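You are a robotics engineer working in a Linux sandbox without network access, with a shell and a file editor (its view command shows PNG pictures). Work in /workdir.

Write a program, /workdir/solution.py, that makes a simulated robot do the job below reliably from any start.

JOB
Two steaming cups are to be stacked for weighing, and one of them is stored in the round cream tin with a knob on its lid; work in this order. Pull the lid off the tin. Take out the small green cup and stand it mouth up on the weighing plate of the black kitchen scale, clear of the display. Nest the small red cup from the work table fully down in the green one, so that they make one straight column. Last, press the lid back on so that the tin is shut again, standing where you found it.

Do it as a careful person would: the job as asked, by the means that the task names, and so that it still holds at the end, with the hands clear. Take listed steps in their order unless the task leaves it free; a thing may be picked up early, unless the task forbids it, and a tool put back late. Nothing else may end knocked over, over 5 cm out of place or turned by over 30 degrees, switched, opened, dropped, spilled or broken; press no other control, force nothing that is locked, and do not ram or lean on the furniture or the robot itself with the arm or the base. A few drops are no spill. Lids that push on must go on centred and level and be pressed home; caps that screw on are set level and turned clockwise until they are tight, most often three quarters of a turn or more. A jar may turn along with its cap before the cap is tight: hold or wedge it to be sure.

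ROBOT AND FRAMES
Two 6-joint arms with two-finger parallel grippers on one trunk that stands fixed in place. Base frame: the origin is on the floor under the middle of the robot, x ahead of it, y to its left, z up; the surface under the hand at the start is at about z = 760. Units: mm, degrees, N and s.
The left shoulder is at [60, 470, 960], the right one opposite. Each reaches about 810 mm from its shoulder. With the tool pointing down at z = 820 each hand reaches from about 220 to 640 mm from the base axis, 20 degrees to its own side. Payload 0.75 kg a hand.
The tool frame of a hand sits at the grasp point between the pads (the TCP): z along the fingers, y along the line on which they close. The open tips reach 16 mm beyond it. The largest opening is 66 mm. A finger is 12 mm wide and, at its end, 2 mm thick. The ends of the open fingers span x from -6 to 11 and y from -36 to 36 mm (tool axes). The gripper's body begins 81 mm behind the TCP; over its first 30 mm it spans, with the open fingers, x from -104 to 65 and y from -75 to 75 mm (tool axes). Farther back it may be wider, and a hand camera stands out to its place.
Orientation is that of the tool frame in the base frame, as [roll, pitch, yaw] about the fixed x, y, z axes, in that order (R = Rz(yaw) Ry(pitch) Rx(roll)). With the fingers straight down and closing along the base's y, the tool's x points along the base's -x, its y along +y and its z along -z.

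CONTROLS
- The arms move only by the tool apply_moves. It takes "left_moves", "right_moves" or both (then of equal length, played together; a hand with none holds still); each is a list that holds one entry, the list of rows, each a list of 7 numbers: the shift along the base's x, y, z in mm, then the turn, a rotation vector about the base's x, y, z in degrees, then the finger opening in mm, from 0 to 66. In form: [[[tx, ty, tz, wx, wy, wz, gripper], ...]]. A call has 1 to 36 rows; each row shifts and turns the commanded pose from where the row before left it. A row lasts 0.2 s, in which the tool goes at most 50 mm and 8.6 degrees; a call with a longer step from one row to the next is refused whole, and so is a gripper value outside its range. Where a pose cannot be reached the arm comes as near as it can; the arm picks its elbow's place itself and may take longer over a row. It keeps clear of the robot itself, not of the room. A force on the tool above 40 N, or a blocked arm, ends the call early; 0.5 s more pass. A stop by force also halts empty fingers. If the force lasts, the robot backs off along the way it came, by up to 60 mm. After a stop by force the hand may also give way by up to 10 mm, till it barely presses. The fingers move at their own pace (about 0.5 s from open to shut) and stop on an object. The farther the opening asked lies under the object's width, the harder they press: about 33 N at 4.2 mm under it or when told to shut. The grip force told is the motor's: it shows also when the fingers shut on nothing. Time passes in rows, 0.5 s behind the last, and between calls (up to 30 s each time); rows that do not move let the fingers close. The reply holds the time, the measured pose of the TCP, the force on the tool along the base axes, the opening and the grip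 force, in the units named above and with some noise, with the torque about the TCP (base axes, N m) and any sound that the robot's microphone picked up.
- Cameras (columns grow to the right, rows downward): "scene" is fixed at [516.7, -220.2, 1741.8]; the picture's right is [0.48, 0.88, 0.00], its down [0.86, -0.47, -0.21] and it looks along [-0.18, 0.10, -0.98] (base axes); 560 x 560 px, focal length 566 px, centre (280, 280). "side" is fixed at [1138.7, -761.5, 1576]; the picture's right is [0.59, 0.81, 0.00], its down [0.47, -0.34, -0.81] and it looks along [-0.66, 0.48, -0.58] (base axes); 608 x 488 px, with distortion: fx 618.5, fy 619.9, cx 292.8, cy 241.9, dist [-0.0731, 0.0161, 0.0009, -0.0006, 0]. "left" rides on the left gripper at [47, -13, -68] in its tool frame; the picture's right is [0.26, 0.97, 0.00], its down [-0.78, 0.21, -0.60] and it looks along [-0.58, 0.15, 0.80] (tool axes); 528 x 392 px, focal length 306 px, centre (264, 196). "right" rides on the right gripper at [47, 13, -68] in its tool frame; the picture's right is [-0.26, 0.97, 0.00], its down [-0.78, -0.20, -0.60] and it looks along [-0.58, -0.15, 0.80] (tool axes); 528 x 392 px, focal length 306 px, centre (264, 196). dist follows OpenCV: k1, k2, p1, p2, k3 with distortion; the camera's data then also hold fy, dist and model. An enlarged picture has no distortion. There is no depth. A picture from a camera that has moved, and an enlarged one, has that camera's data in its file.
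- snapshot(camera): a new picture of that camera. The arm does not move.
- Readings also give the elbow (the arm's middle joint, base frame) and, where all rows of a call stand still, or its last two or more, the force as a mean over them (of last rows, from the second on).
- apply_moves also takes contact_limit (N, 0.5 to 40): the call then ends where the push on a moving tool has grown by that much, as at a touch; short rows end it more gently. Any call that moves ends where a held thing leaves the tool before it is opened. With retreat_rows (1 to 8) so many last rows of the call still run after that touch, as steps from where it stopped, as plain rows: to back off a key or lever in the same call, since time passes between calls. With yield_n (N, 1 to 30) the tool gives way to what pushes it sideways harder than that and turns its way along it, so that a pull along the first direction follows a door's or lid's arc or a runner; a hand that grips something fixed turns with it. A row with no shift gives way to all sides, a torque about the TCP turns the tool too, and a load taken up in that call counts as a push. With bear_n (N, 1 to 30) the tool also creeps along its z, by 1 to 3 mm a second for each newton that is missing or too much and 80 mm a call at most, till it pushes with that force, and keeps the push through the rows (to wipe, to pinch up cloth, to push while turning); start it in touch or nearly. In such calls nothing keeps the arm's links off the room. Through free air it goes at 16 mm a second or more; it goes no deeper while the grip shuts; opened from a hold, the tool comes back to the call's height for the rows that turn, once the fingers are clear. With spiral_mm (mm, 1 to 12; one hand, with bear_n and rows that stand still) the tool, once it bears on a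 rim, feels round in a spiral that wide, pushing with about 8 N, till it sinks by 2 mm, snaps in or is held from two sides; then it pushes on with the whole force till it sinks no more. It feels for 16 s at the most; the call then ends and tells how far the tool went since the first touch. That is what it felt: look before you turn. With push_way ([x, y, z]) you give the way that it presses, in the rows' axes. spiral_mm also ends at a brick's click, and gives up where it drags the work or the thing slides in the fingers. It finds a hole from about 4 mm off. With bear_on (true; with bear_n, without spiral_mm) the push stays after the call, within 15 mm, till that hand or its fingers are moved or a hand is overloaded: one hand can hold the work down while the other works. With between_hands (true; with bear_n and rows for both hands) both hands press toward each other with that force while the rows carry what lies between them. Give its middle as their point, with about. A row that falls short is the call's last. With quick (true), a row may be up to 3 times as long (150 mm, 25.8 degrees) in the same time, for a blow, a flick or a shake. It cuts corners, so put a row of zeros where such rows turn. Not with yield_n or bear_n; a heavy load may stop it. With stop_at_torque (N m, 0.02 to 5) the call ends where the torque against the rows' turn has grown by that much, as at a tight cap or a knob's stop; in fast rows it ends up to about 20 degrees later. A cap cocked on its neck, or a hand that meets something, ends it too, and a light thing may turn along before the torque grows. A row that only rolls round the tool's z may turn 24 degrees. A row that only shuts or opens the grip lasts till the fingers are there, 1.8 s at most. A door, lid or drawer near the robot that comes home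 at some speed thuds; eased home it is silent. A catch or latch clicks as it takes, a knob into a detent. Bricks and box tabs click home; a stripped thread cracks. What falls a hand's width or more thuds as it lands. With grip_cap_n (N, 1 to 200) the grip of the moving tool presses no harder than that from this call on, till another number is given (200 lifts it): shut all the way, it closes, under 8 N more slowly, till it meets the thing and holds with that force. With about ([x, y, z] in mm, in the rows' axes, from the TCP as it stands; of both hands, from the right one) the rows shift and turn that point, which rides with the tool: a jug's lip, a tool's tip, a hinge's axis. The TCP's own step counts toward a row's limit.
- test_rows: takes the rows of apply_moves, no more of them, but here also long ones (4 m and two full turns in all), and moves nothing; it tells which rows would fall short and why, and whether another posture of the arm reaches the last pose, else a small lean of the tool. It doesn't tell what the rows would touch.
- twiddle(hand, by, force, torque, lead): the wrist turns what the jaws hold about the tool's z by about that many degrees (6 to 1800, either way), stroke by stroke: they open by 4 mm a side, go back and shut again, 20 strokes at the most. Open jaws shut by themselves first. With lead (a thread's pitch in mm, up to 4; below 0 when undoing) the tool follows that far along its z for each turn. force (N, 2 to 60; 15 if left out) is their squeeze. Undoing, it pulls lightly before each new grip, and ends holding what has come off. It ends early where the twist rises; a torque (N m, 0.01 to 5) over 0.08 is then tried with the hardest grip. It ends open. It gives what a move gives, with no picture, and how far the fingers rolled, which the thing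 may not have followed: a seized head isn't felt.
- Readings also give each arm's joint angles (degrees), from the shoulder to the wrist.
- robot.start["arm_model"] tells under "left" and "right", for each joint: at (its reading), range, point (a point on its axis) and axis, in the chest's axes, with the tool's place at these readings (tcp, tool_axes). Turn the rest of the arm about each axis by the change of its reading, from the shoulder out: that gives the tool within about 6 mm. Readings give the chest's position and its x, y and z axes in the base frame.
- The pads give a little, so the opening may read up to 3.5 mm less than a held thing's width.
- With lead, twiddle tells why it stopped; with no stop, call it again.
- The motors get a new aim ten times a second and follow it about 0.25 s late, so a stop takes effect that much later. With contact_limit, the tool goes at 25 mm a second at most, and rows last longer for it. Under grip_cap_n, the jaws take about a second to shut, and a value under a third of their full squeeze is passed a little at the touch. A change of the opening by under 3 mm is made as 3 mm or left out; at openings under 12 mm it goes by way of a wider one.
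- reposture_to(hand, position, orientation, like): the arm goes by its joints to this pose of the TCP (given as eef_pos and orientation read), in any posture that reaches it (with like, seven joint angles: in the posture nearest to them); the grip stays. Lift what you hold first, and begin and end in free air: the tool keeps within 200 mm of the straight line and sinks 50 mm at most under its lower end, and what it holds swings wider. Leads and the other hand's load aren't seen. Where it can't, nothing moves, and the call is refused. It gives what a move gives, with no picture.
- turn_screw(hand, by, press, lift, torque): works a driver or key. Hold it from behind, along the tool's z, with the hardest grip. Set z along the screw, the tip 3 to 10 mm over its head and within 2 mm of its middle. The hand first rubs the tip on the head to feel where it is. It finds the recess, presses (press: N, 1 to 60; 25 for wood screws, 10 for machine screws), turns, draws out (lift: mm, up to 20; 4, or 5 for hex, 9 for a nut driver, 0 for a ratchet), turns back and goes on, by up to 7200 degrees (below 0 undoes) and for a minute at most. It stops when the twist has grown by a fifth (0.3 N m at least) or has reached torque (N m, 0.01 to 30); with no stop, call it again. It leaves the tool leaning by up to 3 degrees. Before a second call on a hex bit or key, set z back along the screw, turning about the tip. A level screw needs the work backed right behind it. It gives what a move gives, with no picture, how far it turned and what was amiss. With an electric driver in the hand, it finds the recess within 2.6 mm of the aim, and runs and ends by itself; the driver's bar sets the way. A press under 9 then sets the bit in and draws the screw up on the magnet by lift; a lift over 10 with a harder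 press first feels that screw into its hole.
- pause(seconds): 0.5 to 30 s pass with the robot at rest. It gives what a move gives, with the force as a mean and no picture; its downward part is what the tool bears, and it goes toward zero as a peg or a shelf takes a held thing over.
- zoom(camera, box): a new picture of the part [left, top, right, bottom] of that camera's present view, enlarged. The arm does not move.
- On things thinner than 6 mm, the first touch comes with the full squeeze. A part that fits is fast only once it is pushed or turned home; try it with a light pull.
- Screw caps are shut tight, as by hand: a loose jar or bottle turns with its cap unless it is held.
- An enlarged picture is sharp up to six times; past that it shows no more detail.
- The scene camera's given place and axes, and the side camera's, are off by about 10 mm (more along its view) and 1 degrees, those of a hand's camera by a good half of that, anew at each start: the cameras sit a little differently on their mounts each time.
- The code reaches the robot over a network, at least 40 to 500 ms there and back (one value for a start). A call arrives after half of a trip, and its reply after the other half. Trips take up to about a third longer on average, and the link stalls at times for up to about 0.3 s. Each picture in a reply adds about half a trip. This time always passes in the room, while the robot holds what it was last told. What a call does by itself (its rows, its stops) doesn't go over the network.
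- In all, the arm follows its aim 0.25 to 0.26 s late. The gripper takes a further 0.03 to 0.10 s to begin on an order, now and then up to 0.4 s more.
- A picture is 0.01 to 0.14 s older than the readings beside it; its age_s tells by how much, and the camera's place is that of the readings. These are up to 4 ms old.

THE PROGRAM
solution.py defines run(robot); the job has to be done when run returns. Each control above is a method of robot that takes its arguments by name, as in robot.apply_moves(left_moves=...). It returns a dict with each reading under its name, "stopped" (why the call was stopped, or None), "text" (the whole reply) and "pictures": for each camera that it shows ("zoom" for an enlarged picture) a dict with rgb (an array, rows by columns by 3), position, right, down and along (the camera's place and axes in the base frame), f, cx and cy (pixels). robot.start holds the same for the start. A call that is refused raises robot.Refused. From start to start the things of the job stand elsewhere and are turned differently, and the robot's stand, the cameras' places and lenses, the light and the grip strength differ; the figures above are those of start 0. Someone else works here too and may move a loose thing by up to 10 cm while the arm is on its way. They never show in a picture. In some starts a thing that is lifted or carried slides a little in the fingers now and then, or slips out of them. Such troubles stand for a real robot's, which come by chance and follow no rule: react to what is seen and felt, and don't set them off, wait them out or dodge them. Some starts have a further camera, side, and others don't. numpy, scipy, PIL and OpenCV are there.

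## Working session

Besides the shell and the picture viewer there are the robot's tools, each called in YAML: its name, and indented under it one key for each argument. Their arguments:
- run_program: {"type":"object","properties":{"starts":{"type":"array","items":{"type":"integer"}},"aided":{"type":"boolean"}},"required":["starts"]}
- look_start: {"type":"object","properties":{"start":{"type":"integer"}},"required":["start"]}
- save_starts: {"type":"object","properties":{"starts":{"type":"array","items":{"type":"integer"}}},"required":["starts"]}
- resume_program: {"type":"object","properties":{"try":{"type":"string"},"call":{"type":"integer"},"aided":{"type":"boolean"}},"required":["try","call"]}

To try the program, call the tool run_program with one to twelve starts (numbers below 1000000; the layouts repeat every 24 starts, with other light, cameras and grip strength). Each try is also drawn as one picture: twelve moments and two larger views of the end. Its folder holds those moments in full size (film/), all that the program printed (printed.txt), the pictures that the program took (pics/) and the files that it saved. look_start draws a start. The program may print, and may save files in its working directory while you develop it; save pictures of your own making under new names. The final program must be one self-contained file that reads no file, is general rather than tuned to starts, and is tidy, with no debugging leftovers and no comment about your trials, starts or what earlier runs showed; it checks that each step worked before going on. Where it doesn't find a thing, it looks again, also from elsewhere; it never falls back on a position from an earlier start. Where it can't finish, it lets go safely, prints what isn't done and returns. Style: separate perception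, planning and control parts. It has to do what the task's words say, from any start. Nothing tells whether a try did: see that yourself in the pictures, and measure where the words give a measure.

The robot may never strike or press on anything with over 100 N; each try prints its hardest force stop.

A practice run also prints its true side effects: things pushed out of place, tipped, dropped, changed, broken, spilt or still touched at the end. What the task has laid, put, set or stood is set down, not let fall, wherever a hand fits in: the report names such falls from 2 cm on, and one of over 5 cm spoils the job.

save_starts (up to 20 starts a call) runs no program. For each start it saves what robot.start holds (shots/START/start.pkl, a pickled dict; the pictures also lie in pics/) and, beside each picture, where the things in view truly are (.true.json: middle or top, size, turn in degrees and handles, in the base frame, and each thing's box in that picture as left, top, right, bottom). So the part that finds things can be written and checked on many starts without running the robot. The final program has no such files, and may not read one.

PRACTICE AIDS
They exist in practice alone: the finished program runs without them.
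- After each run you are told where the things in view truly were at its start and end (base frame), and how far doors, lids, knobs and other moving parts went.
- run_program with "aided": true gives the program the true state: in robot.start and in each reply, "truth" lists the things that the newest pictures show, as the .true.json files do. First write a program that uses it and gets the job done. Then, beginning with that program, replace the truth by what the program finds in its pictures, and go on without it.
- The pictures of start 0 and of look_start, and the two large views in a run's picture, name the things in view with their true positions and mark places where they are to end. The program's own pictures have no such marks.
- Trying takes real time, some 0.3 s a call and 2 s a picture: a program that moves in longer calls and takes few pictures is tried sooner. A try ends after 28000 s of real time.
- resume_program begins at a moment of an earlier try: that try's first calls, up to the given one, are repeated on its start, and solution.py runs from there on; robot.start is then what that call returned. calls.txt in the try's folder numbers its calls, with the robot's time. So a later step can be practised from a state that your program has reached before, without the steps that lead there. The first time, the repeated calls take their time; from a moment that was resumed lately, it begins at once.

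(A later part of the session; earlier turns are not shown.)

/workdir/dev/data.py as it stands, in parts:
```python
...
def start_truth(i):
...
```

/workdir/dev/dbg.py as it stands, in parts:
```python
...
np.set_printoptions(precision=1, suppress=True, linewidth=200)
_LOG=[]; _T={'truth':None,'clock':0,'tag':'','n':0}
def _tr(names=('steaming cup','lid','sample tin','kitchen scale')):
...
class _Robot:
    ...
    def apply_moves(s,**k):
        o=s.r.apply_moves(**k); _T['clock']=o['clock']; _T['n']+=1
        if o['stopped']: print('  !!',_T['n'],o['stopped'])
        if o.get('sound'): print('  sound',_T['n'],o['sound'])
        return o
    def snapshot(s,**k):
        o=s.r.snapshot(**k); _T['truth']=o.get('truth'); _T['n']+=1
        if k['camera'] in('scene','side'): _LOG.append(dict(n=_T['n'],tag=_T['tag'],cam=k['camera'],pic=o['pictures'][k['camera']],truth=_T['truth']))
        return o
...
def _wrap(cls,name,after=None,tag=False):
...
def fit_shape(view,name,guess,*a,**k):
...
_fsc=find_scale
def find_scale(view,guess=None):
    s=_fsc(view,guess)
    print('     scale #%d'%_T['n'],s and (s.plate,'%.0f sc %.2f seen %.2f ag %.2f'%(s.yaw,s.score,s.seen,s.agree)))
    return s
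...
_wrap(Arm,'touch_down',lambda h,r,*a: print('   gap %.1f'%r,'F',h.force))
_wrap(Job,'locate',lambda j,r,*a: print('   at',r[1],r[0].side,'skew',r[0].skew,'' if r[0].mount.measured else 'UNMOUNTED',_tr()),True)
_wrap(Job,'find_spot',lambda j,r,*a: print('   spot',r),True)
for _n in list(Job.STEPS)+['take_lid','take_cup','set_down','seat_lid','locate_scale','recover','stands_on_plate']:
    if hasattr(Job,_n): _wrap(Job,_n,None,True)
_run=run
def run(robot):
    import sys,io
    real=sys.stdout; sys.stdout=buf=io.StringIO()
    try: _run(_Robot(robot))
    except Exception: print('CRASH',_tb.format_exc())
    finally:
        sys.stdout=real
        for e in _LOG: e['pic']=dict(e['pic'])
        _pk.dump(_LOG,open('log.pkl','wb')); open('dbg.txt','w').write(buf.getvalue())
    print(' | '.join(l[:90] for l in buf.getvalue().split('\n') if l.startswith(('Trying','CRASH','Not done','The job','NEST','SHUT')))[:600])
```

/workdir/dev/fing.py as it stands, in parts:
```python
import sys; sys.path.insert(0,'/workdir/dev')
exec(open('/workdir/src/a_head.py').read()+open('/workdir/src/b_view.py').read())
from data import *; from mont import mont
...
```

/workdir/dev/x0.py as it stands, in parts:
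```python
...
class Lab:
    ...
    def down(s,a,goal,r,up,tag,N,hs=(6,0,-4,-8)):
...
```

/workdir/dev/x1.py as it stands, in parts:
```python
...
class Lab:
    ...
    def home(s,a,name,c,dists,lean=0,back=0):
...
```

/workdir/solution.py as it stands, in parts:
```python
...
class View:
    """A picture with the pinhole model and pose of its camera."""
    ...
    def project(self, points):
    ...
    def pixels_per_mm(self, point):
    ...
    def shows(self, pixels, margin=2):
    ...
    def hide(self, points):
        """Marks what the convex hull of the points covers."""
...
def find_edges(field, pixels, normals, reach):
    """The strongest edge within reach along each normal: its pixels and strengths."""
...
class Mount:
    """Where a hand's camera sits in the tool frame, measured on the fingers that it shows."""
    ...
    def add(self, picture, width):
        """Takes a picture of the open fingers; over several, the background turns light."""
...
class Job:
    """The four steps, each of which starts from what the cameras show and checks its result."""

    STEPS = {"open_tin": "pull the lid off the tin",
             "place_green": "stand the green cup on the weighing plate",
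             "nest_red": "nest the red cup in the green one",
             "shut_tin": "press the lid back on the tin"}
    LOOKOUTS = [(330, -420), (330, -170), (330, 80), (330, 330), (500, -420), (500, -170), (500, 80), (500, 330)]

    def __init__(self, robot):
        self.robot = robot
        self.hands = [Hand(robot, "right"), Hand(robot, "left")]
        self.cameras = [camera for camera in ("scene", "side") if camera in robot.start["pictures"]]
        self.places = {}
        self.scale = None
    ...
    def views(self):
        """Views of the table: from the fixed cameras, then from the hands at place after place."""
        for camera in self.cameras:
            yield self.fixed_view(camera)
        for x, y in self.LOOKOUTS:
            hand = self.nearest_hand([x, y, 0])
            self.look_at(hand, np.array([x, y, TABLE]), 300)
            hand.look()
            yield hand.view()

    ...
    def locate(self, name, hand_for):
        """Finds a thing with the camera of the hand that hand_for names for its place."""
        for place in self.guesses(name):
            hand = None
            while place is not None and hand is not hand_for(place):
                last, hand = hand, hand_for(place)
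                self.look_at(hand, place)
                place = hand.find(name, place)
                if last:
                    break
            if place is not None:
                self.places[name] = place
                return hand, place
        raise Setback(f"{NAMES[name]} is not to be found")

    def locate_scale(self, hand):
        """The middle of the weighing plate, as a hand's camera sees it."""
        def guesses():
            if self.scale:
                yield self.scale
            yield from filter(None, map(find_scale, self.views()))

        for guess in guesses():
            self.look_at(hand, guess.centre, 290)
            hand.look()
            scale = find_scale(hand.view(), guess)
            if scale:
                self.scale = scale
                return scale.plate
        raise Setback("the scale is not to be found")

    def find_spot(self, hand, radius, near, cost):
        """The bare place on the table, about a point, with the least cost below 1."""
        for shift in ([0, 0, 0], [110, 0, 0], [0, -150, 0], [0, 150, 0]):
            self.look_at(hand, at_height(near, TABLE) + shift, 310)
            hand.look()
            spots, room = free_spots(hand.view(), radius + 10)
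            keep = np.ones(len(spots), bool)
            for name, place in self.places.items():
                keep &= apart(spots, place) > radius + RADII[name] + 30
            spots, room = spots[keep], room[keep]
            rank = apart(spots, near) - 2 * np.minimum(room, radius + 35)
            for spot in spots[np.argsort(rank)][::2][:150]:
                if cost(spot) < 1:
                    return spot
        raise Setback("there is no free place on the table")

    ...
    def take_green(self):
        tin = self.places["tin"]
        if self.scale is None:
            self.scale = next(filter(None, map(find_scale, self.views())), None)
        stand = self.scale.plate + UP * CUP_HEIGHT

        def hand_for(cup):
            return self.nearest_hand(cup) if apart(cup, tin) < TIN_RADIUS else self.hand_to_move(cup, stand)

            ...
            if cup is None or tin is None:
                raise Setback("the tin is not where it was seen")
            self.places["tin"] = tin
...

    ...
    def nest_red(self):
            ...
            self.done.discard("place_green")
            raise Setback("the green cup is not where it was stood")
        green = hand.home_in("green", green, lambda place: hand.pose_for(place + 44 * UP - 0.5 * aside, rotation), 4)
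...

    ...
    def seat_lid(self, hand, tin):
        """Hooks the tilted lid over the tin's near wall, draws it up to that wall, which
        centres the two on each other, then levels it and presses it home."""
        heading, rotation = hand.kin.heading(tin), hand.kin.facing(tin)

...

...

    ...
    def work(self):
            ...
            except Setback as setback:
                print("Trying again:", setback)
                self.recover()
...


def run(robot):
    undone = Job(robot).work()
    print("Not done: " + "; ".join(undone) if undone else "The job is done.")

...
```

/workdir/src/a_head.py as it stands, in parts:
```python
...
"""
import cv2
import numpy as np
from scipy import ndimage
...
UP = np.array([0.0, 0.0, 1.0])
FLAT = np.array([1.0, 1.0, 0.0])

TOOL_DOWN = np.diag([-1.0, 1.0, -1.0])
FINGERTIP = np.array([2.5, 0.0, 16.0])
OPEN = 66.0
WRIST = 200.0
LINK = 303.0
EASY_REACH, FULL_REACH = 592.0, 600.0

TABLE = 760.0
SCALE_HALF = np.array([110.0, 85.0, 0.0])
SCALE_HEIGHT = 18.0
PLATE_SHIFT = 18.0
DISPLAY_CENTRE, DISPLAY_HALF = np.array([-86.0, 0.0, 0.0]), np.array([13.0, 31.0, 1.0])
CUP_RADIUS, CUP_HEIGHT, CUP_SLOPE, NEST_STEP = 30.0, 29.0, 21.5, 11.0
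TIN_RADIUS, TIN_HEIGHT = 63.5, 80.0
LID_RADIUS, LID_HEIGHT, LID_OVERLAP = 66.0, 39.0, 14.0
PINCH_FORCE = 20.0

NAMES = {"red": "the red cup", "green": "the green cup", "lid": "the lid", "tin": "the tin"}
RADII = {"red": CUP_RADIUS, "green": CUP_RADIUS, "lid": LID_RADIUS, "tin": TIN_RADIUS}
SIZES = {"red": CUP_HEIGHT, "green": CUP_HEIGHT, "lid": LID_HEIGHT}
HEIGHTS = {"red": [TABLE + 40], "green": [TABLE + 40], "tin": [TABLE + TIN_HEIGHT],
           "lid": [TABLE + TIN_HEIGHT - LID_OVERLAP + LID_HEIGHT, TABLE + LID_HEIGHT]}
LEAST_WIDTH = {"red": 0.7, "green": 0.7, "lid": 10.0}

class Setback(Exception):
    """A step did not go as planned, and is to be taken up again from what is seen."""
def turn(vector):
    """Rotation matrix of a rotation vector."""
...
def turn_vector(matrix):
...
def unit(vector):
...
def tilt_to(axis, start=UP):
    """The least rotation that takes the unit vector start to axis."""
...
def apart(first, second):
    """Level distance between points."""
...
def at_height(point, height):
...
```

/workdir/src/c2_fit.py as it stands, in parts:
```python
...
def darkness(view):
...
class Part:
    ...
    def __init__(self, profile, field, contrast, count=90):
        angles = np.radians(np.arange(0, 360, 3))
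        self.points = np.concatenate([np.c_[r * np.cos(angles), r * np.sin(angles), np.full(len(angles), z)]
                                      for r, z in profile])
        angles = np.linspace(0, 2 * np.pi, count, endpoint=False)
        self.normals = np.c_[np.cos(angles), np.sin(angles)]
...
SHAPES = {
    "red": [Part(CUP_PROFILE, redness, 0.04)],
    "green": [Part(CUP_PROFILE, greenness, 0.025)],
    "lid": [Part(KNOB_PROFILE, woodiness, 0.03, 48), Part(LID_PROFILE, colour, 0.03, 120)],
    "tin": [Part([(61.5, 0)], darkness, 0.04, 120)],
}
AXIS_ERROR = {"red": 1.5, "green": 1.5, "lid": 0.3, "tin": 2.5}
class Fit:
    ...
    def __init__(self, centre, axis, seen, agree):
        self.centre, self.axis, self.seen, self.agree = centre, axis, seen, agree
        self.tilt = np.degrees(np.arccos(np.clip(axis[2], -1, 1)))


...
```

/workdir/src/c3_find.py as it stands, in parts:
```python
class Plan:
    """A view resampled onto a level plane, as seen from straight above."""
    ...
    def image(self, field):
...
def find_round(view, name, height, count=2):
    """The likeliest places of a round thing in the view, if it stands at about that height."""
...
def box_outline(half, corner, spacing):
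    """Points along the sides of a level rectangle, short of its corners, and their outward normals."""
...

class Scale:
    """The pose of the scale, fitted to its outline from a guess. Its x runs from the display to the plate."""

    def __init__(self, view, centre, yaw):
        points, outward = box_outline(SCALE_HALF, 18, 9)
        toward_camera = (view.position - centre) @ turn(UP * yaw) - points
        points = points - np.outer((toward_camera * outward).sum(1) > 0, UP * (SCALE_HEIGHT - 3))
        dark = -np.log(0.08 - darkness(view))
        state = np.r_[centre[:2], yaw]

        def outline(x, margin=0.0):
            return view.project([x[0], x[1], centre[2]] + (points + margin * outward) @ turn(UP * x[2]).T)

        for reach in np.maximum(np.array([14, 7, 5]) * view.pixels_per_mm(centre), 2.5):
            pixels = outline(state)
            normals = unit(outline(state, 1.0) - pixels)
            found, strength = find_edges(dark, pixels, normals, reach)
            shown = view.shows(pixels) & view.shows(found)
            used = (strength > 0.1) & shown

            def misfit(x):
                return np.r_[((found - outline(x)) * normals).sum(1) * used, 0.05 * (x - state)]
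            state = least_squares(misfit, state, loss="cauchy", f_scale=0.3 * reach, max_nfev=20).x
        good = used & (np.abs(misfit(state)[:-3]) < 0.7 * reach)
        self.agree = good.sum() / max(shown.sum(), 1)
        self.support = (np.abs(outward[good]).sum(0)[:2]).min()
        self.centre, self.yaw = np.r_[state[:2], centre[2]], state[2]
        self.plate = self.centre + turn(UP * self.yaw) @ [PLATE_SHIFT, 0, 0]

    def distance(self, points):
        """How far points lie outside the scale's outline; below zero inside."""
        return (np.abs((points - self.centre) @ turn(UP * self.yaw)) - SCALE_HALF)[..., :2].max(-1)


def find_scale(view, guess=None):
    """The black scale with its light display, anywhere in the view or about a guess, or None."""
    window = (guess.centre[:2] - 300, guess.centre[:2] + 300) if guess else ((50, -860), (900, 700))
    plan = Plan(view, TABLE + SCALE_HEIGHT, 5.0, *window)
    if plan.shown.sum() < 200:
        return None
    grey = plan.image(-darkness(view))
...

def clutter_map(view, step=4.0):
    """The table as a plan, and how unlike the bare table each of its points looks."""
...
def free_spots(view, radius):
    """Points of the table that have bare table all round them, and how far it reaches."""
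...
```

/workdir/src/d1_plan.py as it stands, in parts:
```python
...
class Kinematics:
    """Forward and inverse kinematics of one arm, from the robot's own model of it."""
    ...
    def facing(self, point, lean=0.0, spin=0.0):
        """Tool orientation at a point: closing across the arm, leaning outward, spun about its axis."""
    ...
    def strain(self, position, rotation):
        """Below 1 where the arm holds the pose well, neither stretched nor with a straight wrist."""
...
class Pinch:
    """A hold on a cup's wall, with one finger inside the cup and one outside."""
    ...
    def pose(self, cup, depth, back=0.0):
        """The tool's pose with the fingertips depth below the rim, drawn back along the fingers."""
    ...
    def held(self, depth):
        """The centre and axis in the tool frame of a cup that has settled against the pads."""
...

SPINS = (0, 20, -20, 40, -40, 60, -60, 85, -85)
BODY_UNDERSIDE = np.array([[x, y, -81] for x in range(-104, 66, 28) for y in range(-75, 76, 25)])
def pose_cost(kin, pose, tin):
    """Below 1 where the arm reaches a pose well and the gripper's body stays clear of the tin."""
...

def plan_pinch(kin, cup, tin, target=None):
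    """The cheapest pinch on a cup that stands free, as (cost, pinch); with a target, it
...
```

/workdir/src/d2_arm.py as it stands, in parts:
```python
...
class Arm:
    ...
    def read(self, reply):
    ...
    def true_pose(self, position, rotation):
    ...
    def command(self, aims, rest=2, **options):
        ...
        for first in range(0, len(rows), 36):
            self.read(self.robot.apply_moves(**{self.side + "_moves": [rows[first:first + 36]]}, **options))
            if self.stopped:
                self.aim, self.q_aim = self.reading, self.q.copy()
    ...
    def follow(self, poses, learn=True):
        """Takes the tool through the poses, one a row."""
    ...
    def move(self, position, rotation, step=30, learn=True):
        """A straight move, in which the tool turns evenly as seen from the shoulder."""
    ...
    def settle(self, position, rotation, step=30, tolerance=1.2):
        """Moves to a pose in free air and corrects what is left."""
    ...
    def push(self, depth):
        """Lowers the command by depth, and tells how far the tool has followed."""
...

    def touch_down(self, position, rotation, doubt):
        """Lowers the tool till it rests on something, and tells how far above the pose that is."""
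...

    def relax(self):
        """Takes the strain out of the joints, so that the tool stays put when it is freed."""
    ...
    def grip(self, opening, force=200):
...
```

```bash
cd /workdir; python3 - <<'E'
import re
s=open('src/c3_find.py').read()
a=s.index('class Scale:'); b=s.index('def clutter_map')
new='''class Scale:
    """The pose of the scale, fitted to its outline from a guess. Its x runs from the display to the plate."""

    def __init__(self, view, centre, yaw):
        points, outward = box_outline(SCALE_HALF, 18, 9)
        side_shows = (((view.position - centre) @ turn(UP * yaw) - points) * outward).sum(1) > 0
        points = points - np.outer(side_shows, UP * (SCALE_HEIGHT - 3))
        dark = -np.log(0.08 - darkness(view))
        state = np.r_[centre[:2], yaw]

        def outline(x, margin=0.0):
            return view.project([x[0], x[1], centre[2]] + (points + margin * outward) @ turn(UP * x[2]).T)

        for reach in np.maximum(np.array([14, 7, 5]) * view.pixels_per_mm(centre), 2.5):
            pixels = outline(state)
            normals = unit(outline(state, 1.0) - pixels)
            found, strength = find_edges(dark, pixels, normals, reach)
            used = (strength > 0.1) & view.shows(pixels) & view.shows(found)

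            def misfit(x):
                return np.r_[((found - outline(x)) * normals).sum(1) * used, 0.05 * (x - state)]
            state = least_squares(misfit, state, loss="cauchy", f_scale=0.3 * reach, max_nfev=20).x
        self.agree = (used & (np.abs(misfit(state)[:-3]) < 0.7 * reach)).mean()
        self.centre, self.axes = np.r_[state[:2], centre[2]], turn(UP * state[2])
        self.plate = self.centre + self.axes @ [PLATE_SHIFT, 0, 0]


def find_scale(view):
    """The black scale with its light display, or None."""
    plan = Plan(view, TABLE + SCALE_HEIGHT, 5.0, (50, -860), (900, 700))
    if plan.shown.sum() < 200:
        return None
    grey = plan.image(-darkness(view))
    light = np.float32(np.clip(grey / np.percentile(grey[plan.shown], 90) / 0.15 - 3, -1, 1) * plan.shown)
    grid = np.dstack([*np.mgrid[-32:33, -32:33] * plan.step, np.zeros((65, 65))])

    def match(pattern):
        return cv2.filter2D(light, -1, np.float32(pattern / np.abs(pattern).sum()), borderType=cv2.BORDER_CONSTANT)

    best = (0.0, None, None)
    for yaw in range(-180, 180, 8):
        local = grid @ turn(UP * yaw)
        beyond = (np.abs(local) - SCALE_HALF)[..., :2].max(-1)
        display = np.all(np.abs(local - DISPLAY_CENTRE) <= DISPLAY_HALF, -1)
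        score = match(np.where(beyond > 0, beyond < 25, 4 * display - 0.6 * ~display)) * (match(1.0 * display) > 0)
        at = np.unravel_index(score.argmax(), score.shape)
        best = max(best, (score[at], plan.points[at], yaw), key=lambda entry: entry[0])
    scale = Scale(view, *best[1:]) if best[0] > 0.45 else None
    return scale if scale and scale.agree > 0.4 else None


'''
open('src/c3_find.py','w').write(s[:a]+new+s[b:])

s=open('src/a_head.py').read()
s=s.replace("EASY_REACH, FULL_REACH = 592.0, 600.0","EASY_REACH, FULL_REACH = 575.0, 586.0")
s=s.replace('{"red": 0.7, "green": 0.7, "lid": 10.0}','{"red": 0.9, "green": 0.9, "lid": 6.0}')
open('src/a_head.py','w').write(s)

s=open('src/d1_plan.py').read()
a=s.index('def plan_pinch(')
s=s[:a]+'''def standing_cost(kin, pose, tin):
    """The cost of a pose and of hovering over it."""
    return max(pose_cost(kin, pose, tin), pose_cost(kin, (pose[0] + HOVER * UP, pose[1]), tin))


def plan_pinch(kin, cup, tin, target=None):
    """The best pinch on a cup, as (cost, pinch); with a target, it also has to stand the cup there.
    In the tin the fingers stand upright at the widest gap; elsewhere they lie along the cup's wall."""
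    in_tin = apart(cup, tin) < TIN_RADIUS
    plans = []
    for side in (1, -1):
        onward = 0.0 if target is None else min(
            standing_cost(kin, Pinch(kin, target, spin, side, CUP_SLOPE).pose(target, 10), tin) for spin in SPINS)
        for tilt in (0,) if in_tin else (CUP_SLOPE, 28, 34, 0):
            for spin in SPINS:
                pinch = Pinch(kin, cup, spin, side, tilt)
                if in_tin:
                    toward_wall = (cup - tin) @ pinch.outward
                    pinch.inset = float(np.clip(7.5 + 0.5 * toward_wall, 0, 7.5))
                    take = pose_cost(kin, pinch.pose(cup, -HOVER), tin) + max(toward_wall - 6, 0)
                    dislike = 0.03 * toward_wall + 0.0004 * abs(spin)
                else:
                    take = standing_cost(kin, pinch.pose(cup, 10), tin)
                    dislike = 0.1 * (tilt != CUP_SLOPE) + abs(tilt - CUP_SLOPE) / 80
                cost = max(take, onward)
                plans.append((100 * max(cost - 1, 0) + max(take, 0.75) + 0.3 * onward + dislike, cost, pinch))
    return min(plans, key=lambda plan: plan[0])[1:]


def in_workspace(place):
    return 150 < place[0] < 700 and abs(place[1]) < 650


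def least_lean(kin, point, back=0.0):
    """The tool pose that points at a point from a distance, leaning outward no more than it must."""
    for lean in range(0, 41, 5):
        rotation = kin.facing(point, lean)
        position = point - rotation @ (back * UP)
        if np.linalg.norm(position - WRIST * rotation[:, 2] - kin.shoulder) < EASY_REACH - 15:
            break
    return position, rotation
'''
s=s.replace("SPINS = (0,","HOVER = 35.0\nSPINS = (0,")
open('src/d1_plan.py','w').write(s)
E
cat > src/e_hand.py <<'E'


class Load:
    """A held thing: its centre and axis in the tool frame, and where it may be set down."""

    def __init__(self, name, offset, axis, refuge):
        self.name, self.offset, self.axis, self.refuge = name, offset, axis, refuge


class Hand(Arm):
    """An arm with its camera and the thing that it holds."""

    SAFE_HEIGHT = TABLE + 175
    UNKNOWN_SKEW = 4.0

    def __init__(self, robot, side):
        super().__init__(robot, side)
        self.picture = robot.start["pictures"][side]
        self.mount = Mount(self.picture, self.position, self.rotation)
        self.mount.add(self.picture, self.width)
        self.skew_spread, self.skew_seen_at = self.UNKNOWN_SKEW, self.position
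        self.load = None

    def travel(self, position, rotation):
        """Moves the empty hand over everything on the table."""
        if apart(position, self.position) > 70:
            if self.position[2] < self.SAFE_HEIGHT - 5:
                self.move(at_height(self.position, self.SAFE_HEIGHT), self.rotation)
            if position[2] < self.SAFE_HEIGHT:
                self.move(at_height(position, self.SAFE_HEIGHT), rotation, step=45)
        self.move(position, rotation, step=45)

    def stand_aside(self):
        place = np.array([300, np.sign(self.kin.shoulder[1]) * 480, 1080])
        if np.linalg.norm(place - self.position) > 30:
            self.travel(place, self.kin.facing(place))

    def look(self):
        self.picture = self.robot.snapshot(camera=self.side)["pictures"][self.side]

    def calibrate(self):
        """Shows the camera the open fingers against changing ground, till their outline is clear."""
        position, rotation = self.position, self.rotation
        for spin in (-35, 35, 70, -70):
            if self.mount.pictures >= (3 if self.mount.measured else 13):
                break
            self.move(position, rotation @ turn(UP * spin))
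            self.look()
            self.mount.add(self.picture, self.width)
        if rotation is not self.rotation:
            self.move(position, rotation)

    def view(self, past_load=True):
        view = self.mount.view(self.picture, self.position, self.rotation, self.width)
        if self.load and past_load:
            view.hide(self.load_points())
        return view

    def skew_doubt(self):
        return min(self.skew_spread + 0.008 * np.linalg.norm(self.position - self.skew_seen_at), self.UNKNOWN_SKEW)

    def learn_skew(self, name, fit):
        """A thing that stands upright tells the skew; its fit is corrected along with the tool's pose."""
        doubt = self.skew_doubt()
        if fit.tilt < 2.5 * np.hypot(doubt, AXIS_ERROR[name]):
            gain = doubt ** 2 / (doubt ** 2 + AXIS_ERROR[name] ** 2)
            offset, axis = self.in_tool(fit)
            self.skew = self.skew + gain * self.kin.heading(self.position).T @ turn_vector(tilt_to(UP, fit.axis))
            self.skew_spread, self.skew_seen_at = doubt * np.sqrt(1 - gain), self.position
            self.position, self.rotation = self.true_pose(*self.reading)
            fit.centre, fit.axis = self.position + self.rotation @ offset, self.rotation @ axis

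    def in_tool(self, fit):
        return self.rotation.T @ (fit.centre - self.position), self.rotation.T @ fit.axis

    def measure(self, name, guesses, spread, height_spread=8):
        """The best fit of a round thing near any of the guesses in the last picture, or None."""
        view, doubt = self.view(), self.skew_doubt() + 1.5
        fits = [fit_shape(view, name, guess, spread, height_spread, doubt) for guess in guesses]
        fit = max(fits, key=lambda fit: fit.agree * (fit.seen > 0.25))
        if 0.3 < fit.agree < 0.7:
            again = fit_shape(view, name, fit.centre, 5, 8, doubt, fit.axis)
            fit = max(fit, again, key=lambda fit: fit.agree)
        if fit.seen < 0.25 or fit.agree < 0.5 or fit.tilt > 20:
            return None
        self.learn_skew(name, fit)
        return fit

    def find(self, name, guess):
        """Looks for a thing at the guess, then anywhere in the camera's view."""
        self.look()
        places = [place for height in HEIGHTS[name] for place in find_round(self.view(), name, height)]
        return self.measure(name, [guess] + places, 20, 18)

    def home_in(self, name, fit, pose_at, tolerance=1.5):
        """Goes to the pose that a thing's place calls for, measuring that place anew as it goes."""
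        for _ in range(5):
            self.move(*pose_at(fit), step=20)
            self.look()
            fit = self.measure(name, [fit.centre], 9)
            if fit is None:
                raise Setback(f"{NAMES[name]} is not where it was seen")
            if np.linalg.norm(self.position - pose_at(fit)[0]) < tolerance:
                break
        return fit

    def vantage(self, name, centre, pose, share):
        """The pose, shifted as little as it takes to show a share of a thing's rim past the load."""
        view = self.view()
        rim = centre + RADII[name] * CIRCLE
        for radius in range(0, 121, 15):
            for shift in radius * CIRCLE[::10]:
                as_now = (rim - pose[0] - shift) @ pose[1] @ self.rotation.T + self.position
                if view.shows(view.project(as_now)).mean() > share and self.kin.strain(pose[0] + shift, pose[1]) < 1.05:
                    return pose[0] + shift, pose[1]
        return pose

    def load_pose(self):
        return self.position + self.rotation @ self.load.offset, self.rotation @ self.load.axis

    def load_points(self):
        centre, axis = self.load_pose()
        return centre + SHAPES[self.load.name][-1].points @ tilt_to(axis).T

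    def inspect_load(self):
        """Makes sure that the load is still held, and measures how it sits in the fingers."""
        load = self.load
        self.look()
        centre, axis = self.load_pose()
        best = None
        for spread in (3, 12, 20):
            fit = fit_shape(self.view(False), load.name, centre, spread, spread, spread, axis)
            best = max(best or fit, fit, key=lambda fit: fit.agree)
            if best.agree > 0.65:
                break
        if self.width < LEAST_WIDTH[load.name]:
            self.load = None
            raise Setback(f"{NAMES[load.name]} is not in the fingers")
        if best.agree > 0.45:
            load.offset, load.axis = self.in_tool(best)

    def pose_for(self, centre, rotation, axis=UP):
        """The tool pose, near the rotation, that brings the load to a centre and an axis."""
        rotation = tilt_to(axis, rotation @ self.load.axis) @ rotation
        return centre - rotation @ self.load.offset, rotation

    def release(self):
        """Eases the fingers off the load, draws them back and opens them."""
        self.relax()
        self.load = None
        self.grip(min(self.width + 12, OPEN))
        self.move(self.position - 30 * self.rotation[:, 2], self.rotation, step=10)
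        self.grip(OPEN)
E
cat > src/f_job.py <<'E'


class Job:
    """The four steps. Each call of a step looks whether its result holds, and acts if it does not."""

    STEPS = {"open_tin": "pull the lid off the tin",
             "place_green": "stand the green cup on the weighing plate",
             "nest_red": "nest the red cup in the green one",
             "shut_tin": "press the lid back on the tin"}
    LOOKOUTS = [(x, y) for x in (330, 500) for y in (-420, -170, 80, 330)]
    CLEARANCE = 20.0
    ROUNDS = 30

    def __init__(self, robot):
        self.robot = robot
        self.hands = [Hand(robot, "right"), Hand(robot, "left")]
        self.cameras = [camera for camera in ("scene", "side") if camera in robot.start["pictures"]]
        self.places = {}
        self.plate = None
        self.pressed = False
        self.done = set()

    # -- finding things

    def nearest_hand(self, place):
        return min(self.hands, key=lambda hand: apart(place, hand.kin.shoulder))

    def look_at(self, hand, place, distance=150.0):
        """Points an empty hand's camera at a place, with the other hand out of the way."""
        for other in self.hands:
            if other is not hand:
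                other.stand_aside()
        short = place - 0.3 * distance * hand.kin.heading(place)[:, 0]
        hand.travel(*least_lean(hand.kin, short, distance))
        hand.calibrate()

    def views(self):
        """Views of the table: from the fixed cameras, then from the hands at place after place."""
        for camera in self.cameras:
            for hand in self.hands:
                hand.stand_aside()
            yield View(self.robot.snapshot(camera=camera)["pictures"][camera])
        for x, y in self.LOOKOUTS:
            hand = self.nearest_hand([x, y, 0])
            self.look_at(hand, np.array([x, y, TABLE]), 300)
            hand.look()
            yield hand.view()

    def guesses(self, name):
        if name in self.places:
            yield self.places[name]
        for view in self.views():
            for height in HEIGHTS[name]:
                yield from (place for place in find_round(view, name, height, 1) if in_workspace(place))

    def locate(self, name, hand_for):
        """Finds a thing with the camera of the hand that hand_for names for its place."""
        for place in self.guesses(name):
            for _ in range(2):
                hand = hand_for(place)
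                self.look_at(hand, place)
                fit = hand.find(name, place)
                if fit is None or hand is hand_for(fit.centre) and apart(fit.centre, place) < 50:
                    break
                place = fit.centre
            if fit:
                self.places[name] = fit.centre
                return hand, fit
        raise Setback(f"{NAMES[name]} is not to be found")

    def locate_tin(self, hand, guess):
        """Measures the open tin's mouth from close by."""
        self.look_at(hand, guess, 70)
        mouth = hand.find("tin", guess)
        if mouth is None:
            raise Setback("the tin is not where it was seen")
        self.places["tin"] = mouth.centre
        return mouth.centre

    def survey_plate(self, name, cup):
        """Reckons the middle of the weighing plate from a measured cup, in a view that shows both."""
        for view in self.views():
            scale = find_scale(view)
            if scale:
                seen = [place for place in find_round(view, name, cup[2]) if apart(place, cup) < 55]
                self.plate = scale.plate + ((cup - seen[0]) * FLAT if seen else 0)
                return
        raise Setback("the scale is not to be found")

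    def find_spot(self, hand, name, near, suits):
        """A bare place on the table that suits, as near to a point as may be, for a thing to stand on."""
        radius = RADII[name] + 15
        for shift in ([0, 0, 0], [110, 0, 0], [0, -150, 0], [0, 150, 0]):
            self.look_at(hand, at_height(near, TABLE) + shift, 300)
            hand.look()
            spots, room = free_spots(hand.view(), radius)
            keep = np.ones(len(spots), bool)
            for other, place in self.places.items():
                keep &= apart(spots, place) > radius + RADII[other] + 20
            spots, room = spots[keep] + SIZES[name] * UP, room[keep]
            for spot in spots[np.argsort(apart(spots, near) - 2 * np.minimum(room, radius + 25))]:
                if suits(spot):
                    return spot
        raise Setback("there is no free place on the table")

    def lid_spot(self, hand):
        """A place for the lid, beside the tin on the hand's own side."""
        near = self.places["tin"] + [0, np.sign(hand.kin.shoulder[1]) * 150, 0]
        return self.find_spot(hand, "lid", near,
                              lambda spot: hand.kin.strain(spot + 110 * UP, hand.kin.facing(spot)) < 0.7)

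    def cup_spot(self, hand, name):
        """A place for a cup that both hands reach."""
        return self.find_spot(hand, name, self.places[name],
                              lambda spot: max(apart(spot, each.kin.shoulder) for each in self.hands) < CUP_REACH)

    # -- handling things

    def holder(self, name):
        """The hand that holds the thing, if any; whatever else is held is set down."""
        for hand in self.hands:
            if hand.load and hand.load.name != name:
                self.set_down(hand)
        return next((hand for hand in self.hands if hand.load), None)

    def take_lid(self, hand, lid, refuge):
        def above(height):
            def pose_at(fit):
                rotation = hand.kin.facing(fit.centre)
                return fit.centre - rotation @ [FINGERTIP[0], 0, height], rotation
            return pose_at

        lid = hand.home_in("lid", lid, above(40), 4)
        hand.grip(45)
        lid = hand.home_in("lid", lid, above(6))
        hand.relax()
        hand.grip(0)
        hand.load = Load("lid", *hand.in_tool(lid), refuge)
        self.pressed = False
        hand.move(hand.position + 30 * UP, hand.rotation, step=6)
        hand.inspect_load()

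    def take_cup(self, hand, name, target, refuge):
        """Pinches a cup so that it can be stood on the target."""
        hand, cup = self.locate(name, lambda _: hand)
        mouth = cup.centre[2] < TABLE + TIN_HEIGHT and hand.measure("tin", [cup.centre + 47 * UP], 35)
        if mouth:
            self.locate_tin(hand, mouth.centre)
            cup = hand.measure(name, [cup.centre], 12) or cup
        pinch = plan_pinch(hand.kin, cup.centre, self.places["tin"], target)[1]
        depth = PINCH_DEPTH[name]
        hand.travel(*pinch.pose(cup.centre, 0, 70))
        hand.grip(pinch.OPENING)
        cup = hand.home_in(name, cup, lambda fit: pinch.pose(fit.centre, 0, 9))
        hand.move(*pinch.pose(cup.centre, 1), step=5)
        hand.move(*pinch.pose(cup.centre, depth), step=4)
        hand.relax()
        hand.grip(0, PINCH_FORCE)
        hand.load = Load(name, *pinch.held(depth), cup.centre if refuge is None else refuge)
        hand.move(hand.position + 30 * UP, hand.rotation, step=8)
        hand.inspect_load()

    def fetch_cup(self, name, target, leeway):
        """Takes up a cup that is to go to the target, or to within leeway of it, and returns the hand
        and that place. Where no hand can do both, the cup is moved to where both reach instead."""
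        cup, tin = self.places[name], self.places["tin"]
        for short in range(0, leeway + 1, 5):
            stands = [target + short * unit((hand.kin.shoulder - target) * FLAT) for hand in self.hands]
            costs = [plan_pinch(hand.kin, cup, tin, stand)[0] for hand, stand in zip(self.hands, stands)]
            if min(costs) < 1:
                hand, stand = self.hands[np.argmin(costs)], stands[np.argmin(costs)]
                self.take_cup(hand, name, stand, stand if name == "green" else None)
                return hand, stand
        self.shift_cup(name)
        return None, None

    def shift_cup(self, name):
        """Stands a cup on the table where both hands reach it."""
        hand = self.cup_taker(self.places[name])
        spot = self.cup_spot(hand, name)
        self.take_cup(hand, name, spot, spot)
        self.set_down(hand)

    def cup_taker(self, cup):
        return min(self.hands, key=lambda hand: max(plan_pinch(hand.kin, cup, self.places["tin"])[0], 0.9)
                   + 1e-4 * apart(cup, hand.kin.shoulder))

    def stance(self, hand, centre):
        """The best tool rotation with which to hold the load upright at a place."""
        poses = [hand.pose_for(centre, hand.kin.facing(centre, spin=spin)) for spin in SPINS]
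        return min(poses, key=lambda pose: standing_cost(hand.kin, pose, self.places["tin"]))[1]

    def carry(self, hand, centre, rotation):
        """Brings the load to a place in the air, no higher than the things on the way call for."""
        name = hand.load.name
        way = np.linspace(hand.load_pose()[0], centre, 40)
        ground = np.full(len(way), TABLE + SCALE_HEIGHT)
        for other, place in self.places.items():
            if other != name:
                ground = np.maximum(ground, place[2] * (apart(way, place) < RADII[name] + RADII[other] + 25))
        ground = np.maximum.accumulate(ground[::-1])[::-1] + self.CLEARANCE
        rise = ground[0] - hand.load_points()[:, 2].min()
        if rise > 4:
            hand.move(hand.position + rise * UP, hand.rotation, step=15)
        for last in [*np.flatnonzero(np.diff(ground)), -1]:
            hand.move(*hand.pose_for(at_height(way[last], max(ground[last] + SIZES[name], centre[2])), rotation))
        hand.inspect_load()

    def set_down(self, hand):
        name, centre = hand.load.name, hand.load.refuge
        rotation = self.stance(hand, centre)
        self.carry(hand, centre + 25 * UP, rotation)
        hand.move(*hand.pose_for(centre + 25 * UP, rotation), step=15)
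        hand.touch_down(*hand.pose_for(centre, rotation), 12, 28)
        self.places[name] = hand.load_pose()[0]
        hand.release()

    def lower_into_green(self, hand):
        """Nests the held red cup in the green one, which is measured anew on the way."""
        green = self.places["green"]
        rotation = self.stance(hand, green + NEST_STEP * UP)

        def over(place, height):
            return hand.pose_for(place + height * UP, rotation)

        lookout = hand.vantage("green", green, over(green, 49), 0.55)
        self.carry(hand, lookout[0] + lookout[1] @ hand.load.offset, rotation)
        fit = hand.find("green", green)
        if fit is None or apart(fit.centre, green) > 25:
            self.done.discard("place_green")
            raise Setback("the green cup is not where it was stood")
        green = hand.home_in("green", fit, lambda fit: hand.vantage(
            "green", fit.centre, over(fit.centre, 44), 0.4), 5).centre
        self.places["green"] = green
        hand.move(*over(green, 38), step=12)
        hand.inspect_load()
        hand.settle(*over(green, 24), step=8)
        hand.touch_down(*over(green, NEST_STEP), 4, 10)
        self.places["red"] = hand.load_pose()[0]
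        hand.release()

    def seat_lid(self, hand):
        """Hooks the tilted lid over the tin's near wall, draws it up to that wall, which
        centres the two on each other, then levels it and presses it home."""
        tin = self.places["tin"]
        heading, rotation = hand.kin.heading(tin), hand.kin.facing(tin)

        def lid_at(tilt, shift, height):
            leaning = heading @ turn([0, -tilt, 0])
            hook = tin + heading @ [shift - TIN_RADIUS, 0, height]
            return hand.pose_for(hook + leaning @ [TIN_RADIUS, 0, LID_HEIGHT], rotation, leaning[:, 2])

        self.carry(hand, tin + heading @ [-15, 0, LID_HEIGHT + 25], rotation)
        hand.settle(*lid_at(12, -9, 8), step=12)
        hand.move(*lid_at(12, -9, -6), step=5)
        hand.move(*lid_at(12, 4, -6), step=4, learn=False)
        hand.follow([lid_at(tilt, 4, -6) for tilt in (10, 8, 6, 4, 2, 0)], learn=False)
        position, rotation = lid_at(0, 3, -LID_OVERLAP)
        hand.touch_down(position, rotation, 3, 9)
        hand.press(LID_PRESS)
        self.pressed = True
        self.places["lid"] = hand.load_pose()[0]
        hand.release()

    # -- the steps

    def open_tin(self):
        hand = self.holder("lid")
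        if hand is None:
            hand, lid = self.locate("lid", self.nearest_hand)
            if lid.centre[2] < TABLE + LID_HEIGHT + 9:
                return True
            self.note_tin(lid)
            spot = self.lid_spot(hand)
            lid = self.locate("lid", lambda _: hand)[1]
            self.note_tin(lid)
            self.take_lid(hand, lid, spot)
        self.set_down(hand)
        return False

    def note_tin(self, lid):
        """The shut tin, with the green cup in it, stands under its lid."""
        if "tin" not in self.places or lid.tilt < 2:
            self.places["tin"] = lid.centre - UP * (LID_HEIGHT - LID_OVERLAP)
            self.places["green"] = at_height(lid.centre, TABLE + CUP_HEIGHT)

    def place_green(self):
        hand = self.holder("green")
        if hand is None:
            cup = self.locate("green", self.nearest_hand)[1].centre
            self.survey_plate("green", cup)
            if apart(cup, self.plate) < OFF_CENTRE and cup[2] > TABLE + CUP_HEIGHT + SCALE_HEIGHT / 2:
                return True
            hand = self.fetch_cup("green", self.plate + CUP_HEIGHT * UP, 15)[0]
        if hand:
            self.set_down(hand)
        return False

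    def nest_red(self):
        hand = self.holder("red")
        if hand is None:
            looker, red = self.locate("red", self.nearest_hand)
            print("NEST", red.centre - self.places["green"], "%.1f" % red.tilt)
            if apart(red.centre, self.places["green"]) < 20:
                return True
            hand = self.fetch_cup("red", self.places["green"] + NEST_STEP * UP, 0)[0]
        if hand:
            self.lower_into_green(hand)
        return False

    def shut_tin(self):
        hand = self.holder("lid")
        if hand is None:
            hand, lid = self.locate("lid", self.nearest_hand)
            shut = self.places["tin"] + UP * (LID_HEIGHT - LID_OVERLAP)
            print("SHUT", lid.centre - shut, "%.1f" % lid.tilt)
            if self.pressed and abs(lid.centre[2] - shut[2]) < 3.5 and lid.tilt < 2.5:
                return True
            if apart(lid.centre, shut) < TIN_RADIUS + 30:
                spot = self.lid_spot(hand)
                self.take_lid(hand, self.locate("lid", lambda _: hand)[1], spot)
                self.set_down(hand)
                return False
            hand, tin = self.locate("tin", self.nearest_hand)
            tin = self.locate_tin(hand, tin.centre)
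            spot = lid.centre if apart(lid.centre, tin) > TIN_RADIUS + LID_RADIUS + 20 else self.lid_spot(hand)
            self.take_lid(hand, self.locate("lid", lambda _: hand)[1], spot)
        self.seat_lid(hand)
        return False

    def recover(self):
        """Backs off after a setback, keeping hold of whatever is still held."""
        for hand in self.hands:
            hand.skew_spread = hand.UNKNOWN_SKEW
            with suppress(Setback):
                if hand.load:
                    hand.move(hand.position + 15 * UP, hand.rotation, step=8)
                    hand.inspect_load()
            with suppress(Setback):
                if hand.load is None and hand.opening != OPEN:
                    hand.release()

    def pending(self):
        return [step for step in self.STEPS if step not in self.done]

    def work(self):
        for _ in range(self.ROUNDS):
            if not self.pending():
                break
            step = self.pending()[0]
            try:
                if getattr(self, step)():
                    self.done.add(step)
            except Setback as setback:
                print("Trying again:", setback)
                self.recover()
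        self.finish()
        return [self.STEPS[step] for step in self.pending()]

    def finish(self):
        """Sets down what is still held and takes the hands clear."""
        for _ in range(3):
            try:
                self.holder(None)
                for hand in self.hands:
                    hand.stand_aside()
                return
            except Setback:
                self.recover()


def run(robot):
    undone = Job(robot).work()
    print("Not done: " + "; ".join(undone) if undone else "The job is done.")
E
python3 - <<'E'
s=open('/workdir/src/a_head.py').read()
s=s.replace('import cv2\n','from contextlib import suppress\n\nimport cv2\n')
s=s.replace('PINCH_FORCE = 20.0\n','PINCH_FORCE, PINCH_DEPTH = 20.0, {"green": 13.0, "red": 9.5}\nLID_PRESS = 30.0\nOFF_CENTRE = 25.0\n')
s=s.replace('575.0, 586.0\n','575.0, 586.0\nCUP_REACH = 650.0\n')
s=s.replace('FLAT = np.array([1.0, 1.0, 0.0])\n','FLAT = np.array([1.0, 1.0, 0.0])\nCIRCLE = np.array([[np.cos(angle), np.sin(angle), 0.0] for angle in np.radians(np.arange(0, 360, 3))])\n')
open('/workdir/src/a_head.py','w').write(s)
s=open('/workdir/src/c2_fit.py').read()
s=s.replace('''        angles = np.radians(np.arange(0, 360, 3))
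        self.points = np.concatenate([np.c_[r * np.cos(angles), r * np.sin(angles), np.full(len(angles), z)]
                                      for r, z in profile])
''','''        self.points = np.concatenate([radius * CIRCLE + height * UP for radius, height in profile])
''')
s=s.replace('''        self.tilt = np.degrees(np.arccos(np.clip(axis[2], -1, 1)))
''','''
    @property
    def tilt(self):
        return np.degrees(np.arccos(np.clip(self.axis[2], -1, 1)))
''')
open('/workdir/src/c2_fit.py','w').write(s)
s=open('/workdir/src/d2_arm.py').read()
a=s.index('    def touch_down'); b=s.index('    def relax')
s=s[:a]+'''    def touch_down(self, position, rotation, above, below):
        """Lowers the tool from above a pose till it rests on something, no farther than below it."""
        self.move(position + above * UP, rotation, step=6, learn=False)
        while self.push(4) > 1.5:
            if self.position[2] < position[2] - below:
                raise Setback("the hand finds nothing to set its load on")
        return self.position[2] - position[2]

    def press(self, force):
        """Bears down on what the tool rests on, till it pushes back with that force."""
        with suppress(Setback):
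            for _ in range(10):
                if self.force[2] < force:
                    self.push(3)

'''+s[b:]
s=s.replace('''            self.read(self.robot.apply_moves(**{self.side + "_moves": [rows[first:first + 36]]}, **options))
''','''            self.read(self.robot.apply_moves(**{self.side + "_moves": [rows[first:first + 36]]}, **options))
''')
open('/workdir/src/d2_arm.py','w').write(s)
s=open('/workdir/dev/dbg.py').read()
s=s.replace('''def find_scale(view,guess=None):
    s=_fsc(view,guess)
    print('     scale #%d'%_T['n'],s and (s.plate,'%.0f sc %.2f seen %.2f ag %.2f'%(s.yaw,s.score,s.seen,s.agree)))''','''def find_scale(view):
    s=_fsc(view)
    print('     scale #%d'%_T['n'],s and (s.plate,'ag %.2f'%s.agree))''')
s=s.replace("print('   at',r[1],r[0].side","print('   at',r[1].centre,'/%.1f'%r[1].tilt,r[0].side")
s=s.replace("'locate_scale','recover','stands_on_plate'","'locate_tin','recover','shift_cup','lower_into_green'")
s=s.replace("_run=run\n","_wrap(Job,'survey_plate',lambda j,r,*a: print('   plate',j.plate,_tr()),True)\n_wrap(Arm,'press',lambda h,r,*a: print('   pressed',h.force,h.position))\n_run=run\n")
s=s.replace("""        if o['stopped']: print('  !!',_T['n'],o['stopped'])""","""        if o['stopped']: print('  !!',_T['n'],o['stopped'][:90])
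        sd='left' if 'left_moves' in k else 'right'; _MV.append((_T['n'],_T['tag'],sd,o[sd+'_eef_pos'],o[sd+'_orientation'],o[sd+'_contact_force'],o[sd+'_width'],o['stopped'],o['text'] if o['stopped'] or 'sound' in o['text'].lower() or 'hear' in o['text'].lower() else None))""")
s=s.replace("_LOG=[];","_LOG=[]; _MV=[];")
s=s.replace("_pk.dump(_LOG,open('log.pkl','wb'));","_pk.dump(_LOG,open('log.pkl','wb')); _pk.dump(_MV,open('mv.pkl','wb'));")
s=s.replace("('Trying','CRASH','Not done','The job','NEST','SHUT')))[:600])","('Trying','CRASH','Not done','The job')))[:300])")
open('/workdir/dev/dbg.py','w').write(s)
E
cat src/*.py dev/dbg.py > solution.py; python3 -c "import solution"; cd dev; cat > t12.py <<'E'
import sys,time; sys.path.insert(0,'/workdir/dev')
import glob as _g
exec(''.join(open(f).read() for f in sorted(_g.glob('/workdir/src/*.py'))))
from data import *
np.set_printoptions(precision=2,suppress=True,linewidth=200)
for i in range(24):
    st=pickle.load(open(f'/workdir/shots/{i}/start.pkl','rb')); T=start_truth(i)
    K=[Kinematics(st['arm_model'][s],np.array(st['chest position'])) for s in('right','left')]
    tin=at_height(T['lid'],840); g=at_height(tin,793); stand=T['kitchen scale pan']+29*UP; red=at_height(T['steaming cup'],789)
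    t=time.time()
    o=[plan_pinch(k,g,tin,stand) for k in K]+[plan_pinch(k,red,tin,stand+11*UP) for k in K]
    print(i,' | '.join('%.2f s%d t%d'%(c,p.side,p.tilt) for c,p in o),'%.2fs'%(time.time()-t), 'GREEN' if min(o[0][0],o[1][0])>1 else '', 'RED' if min(o[2][0],o[3][0])>1 else '')
E
python3 t12.py
```

```text
0 0.06 s1 t0 | 4.71 s1 t0 | 0.50 s1 t21 | 2.29 s-1 t21 0.06s  
1 0.26 s-1 t0 | 4.82 s1 t0 | 0.72 s-1 t21 | 2.42 s1 t21 0.06s  
2 0.08 s-1 t0 | 3.24 s1 t0 | 1.82 s1 t34 | 0.82 s1 t21 0.06s  
3 0.55 s1 t0 | 1.40 s1 t0 | 1.32 s-1 t34 | 0.00 s1 t21 0.06s  
4 0.51 s1 t0 | 2.24 s1 t0 | 1.55 s1 t34 | 0.34 s-1 t21 0.06s  
5 1.05 s1 t0 | 2.14 s1 t0 | 1.63 s1 t34 | 0.03 s1 t21 0.06s GREEN 
6 0.76 s1 t0 | 1.60 s-1 t0 | 1.06 s1 t34 | 0.01 s1 t21 0.06s  
7 0.57 s1 t0 | 2.29 s1 t0 | 0.80 s-1 t28 | 0.03 s1 t21 0.06s  
8 0.02 s1 t0 | 3.54 s1 t0 | 0.93 s1 t34 | 1.09 s-1 t21 0.06s  
9 0.03 s1 t0 | 1.85 s1 t0 | 0.71 s1 t34 | 0.01 s1 t21 0.06s  
10 0.02 s1 t0 | 3.70 s1 t0 | 0.92 s1 t21 | 1.24 s1 t21 0.06s  
11 0.51 s1 t0 | 2.24 s1 t0 | 1.06 s1 t34 | 0.03 s1 t21 0.06s  
12 0.02 s1 t0 | 3.56 s1 t0 | 0.61 s1 t21 | 1.11 s1 t21 0.06s  
13 0.28 s1 t0 | 2.86 s-1 t0 | 1.41 s1 t34 | 0.47 s1 t21 0.06s  
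14 0.10 s-1 t0 | 3.22 s1 t0 | 0.81 s1 t28 | 0.80 s1 t21 0.06s  
15 0.01 s1 t0 | 4.10 s1 t0 | 0.73 s1 t28 | 1.60 s1 t21 0.05s  
16 1.52 s1 t0 | 1.67 s-1 t0 | 2.39 s1 t34 | 0.01 s1 t21 0.05s GREEN 
17 0.04 s1 t0 | 3.51 s-1 t0 | 0.67 s1 t34 | 1.07 s-1 t21 0.06s  
18 0.05 s-1 t0 | 4.24 s1 t0 | 0.82 s1 t28 | 1.81 s1 t21 0.06s  
19 0.34 s1 t0 | 2.90 s1 t0 | 1.16 s1 t34 | 0.52 s1 t21 0.05s  
20 0.02 s1 t0 | 3.59 s1 t0 | 1.00 s-1 t34 | 1.13 s1 t21 0.05s  RED
21 0.35 s1 t0 | 2.90 s1 t0 | 0.72 s1 t34 | 0.53 s1 t21 0.06s  
22 0.00 s1 t0 | 3.87 s1 t0 | 0.34 s1 t21 | 1.21 s-1 t21 0.06s  
23 0.57 s1 t0 | 1.42 s1 t0 | 2.26 s1 t34 | 0.00 s1 t21 0.06s  
```

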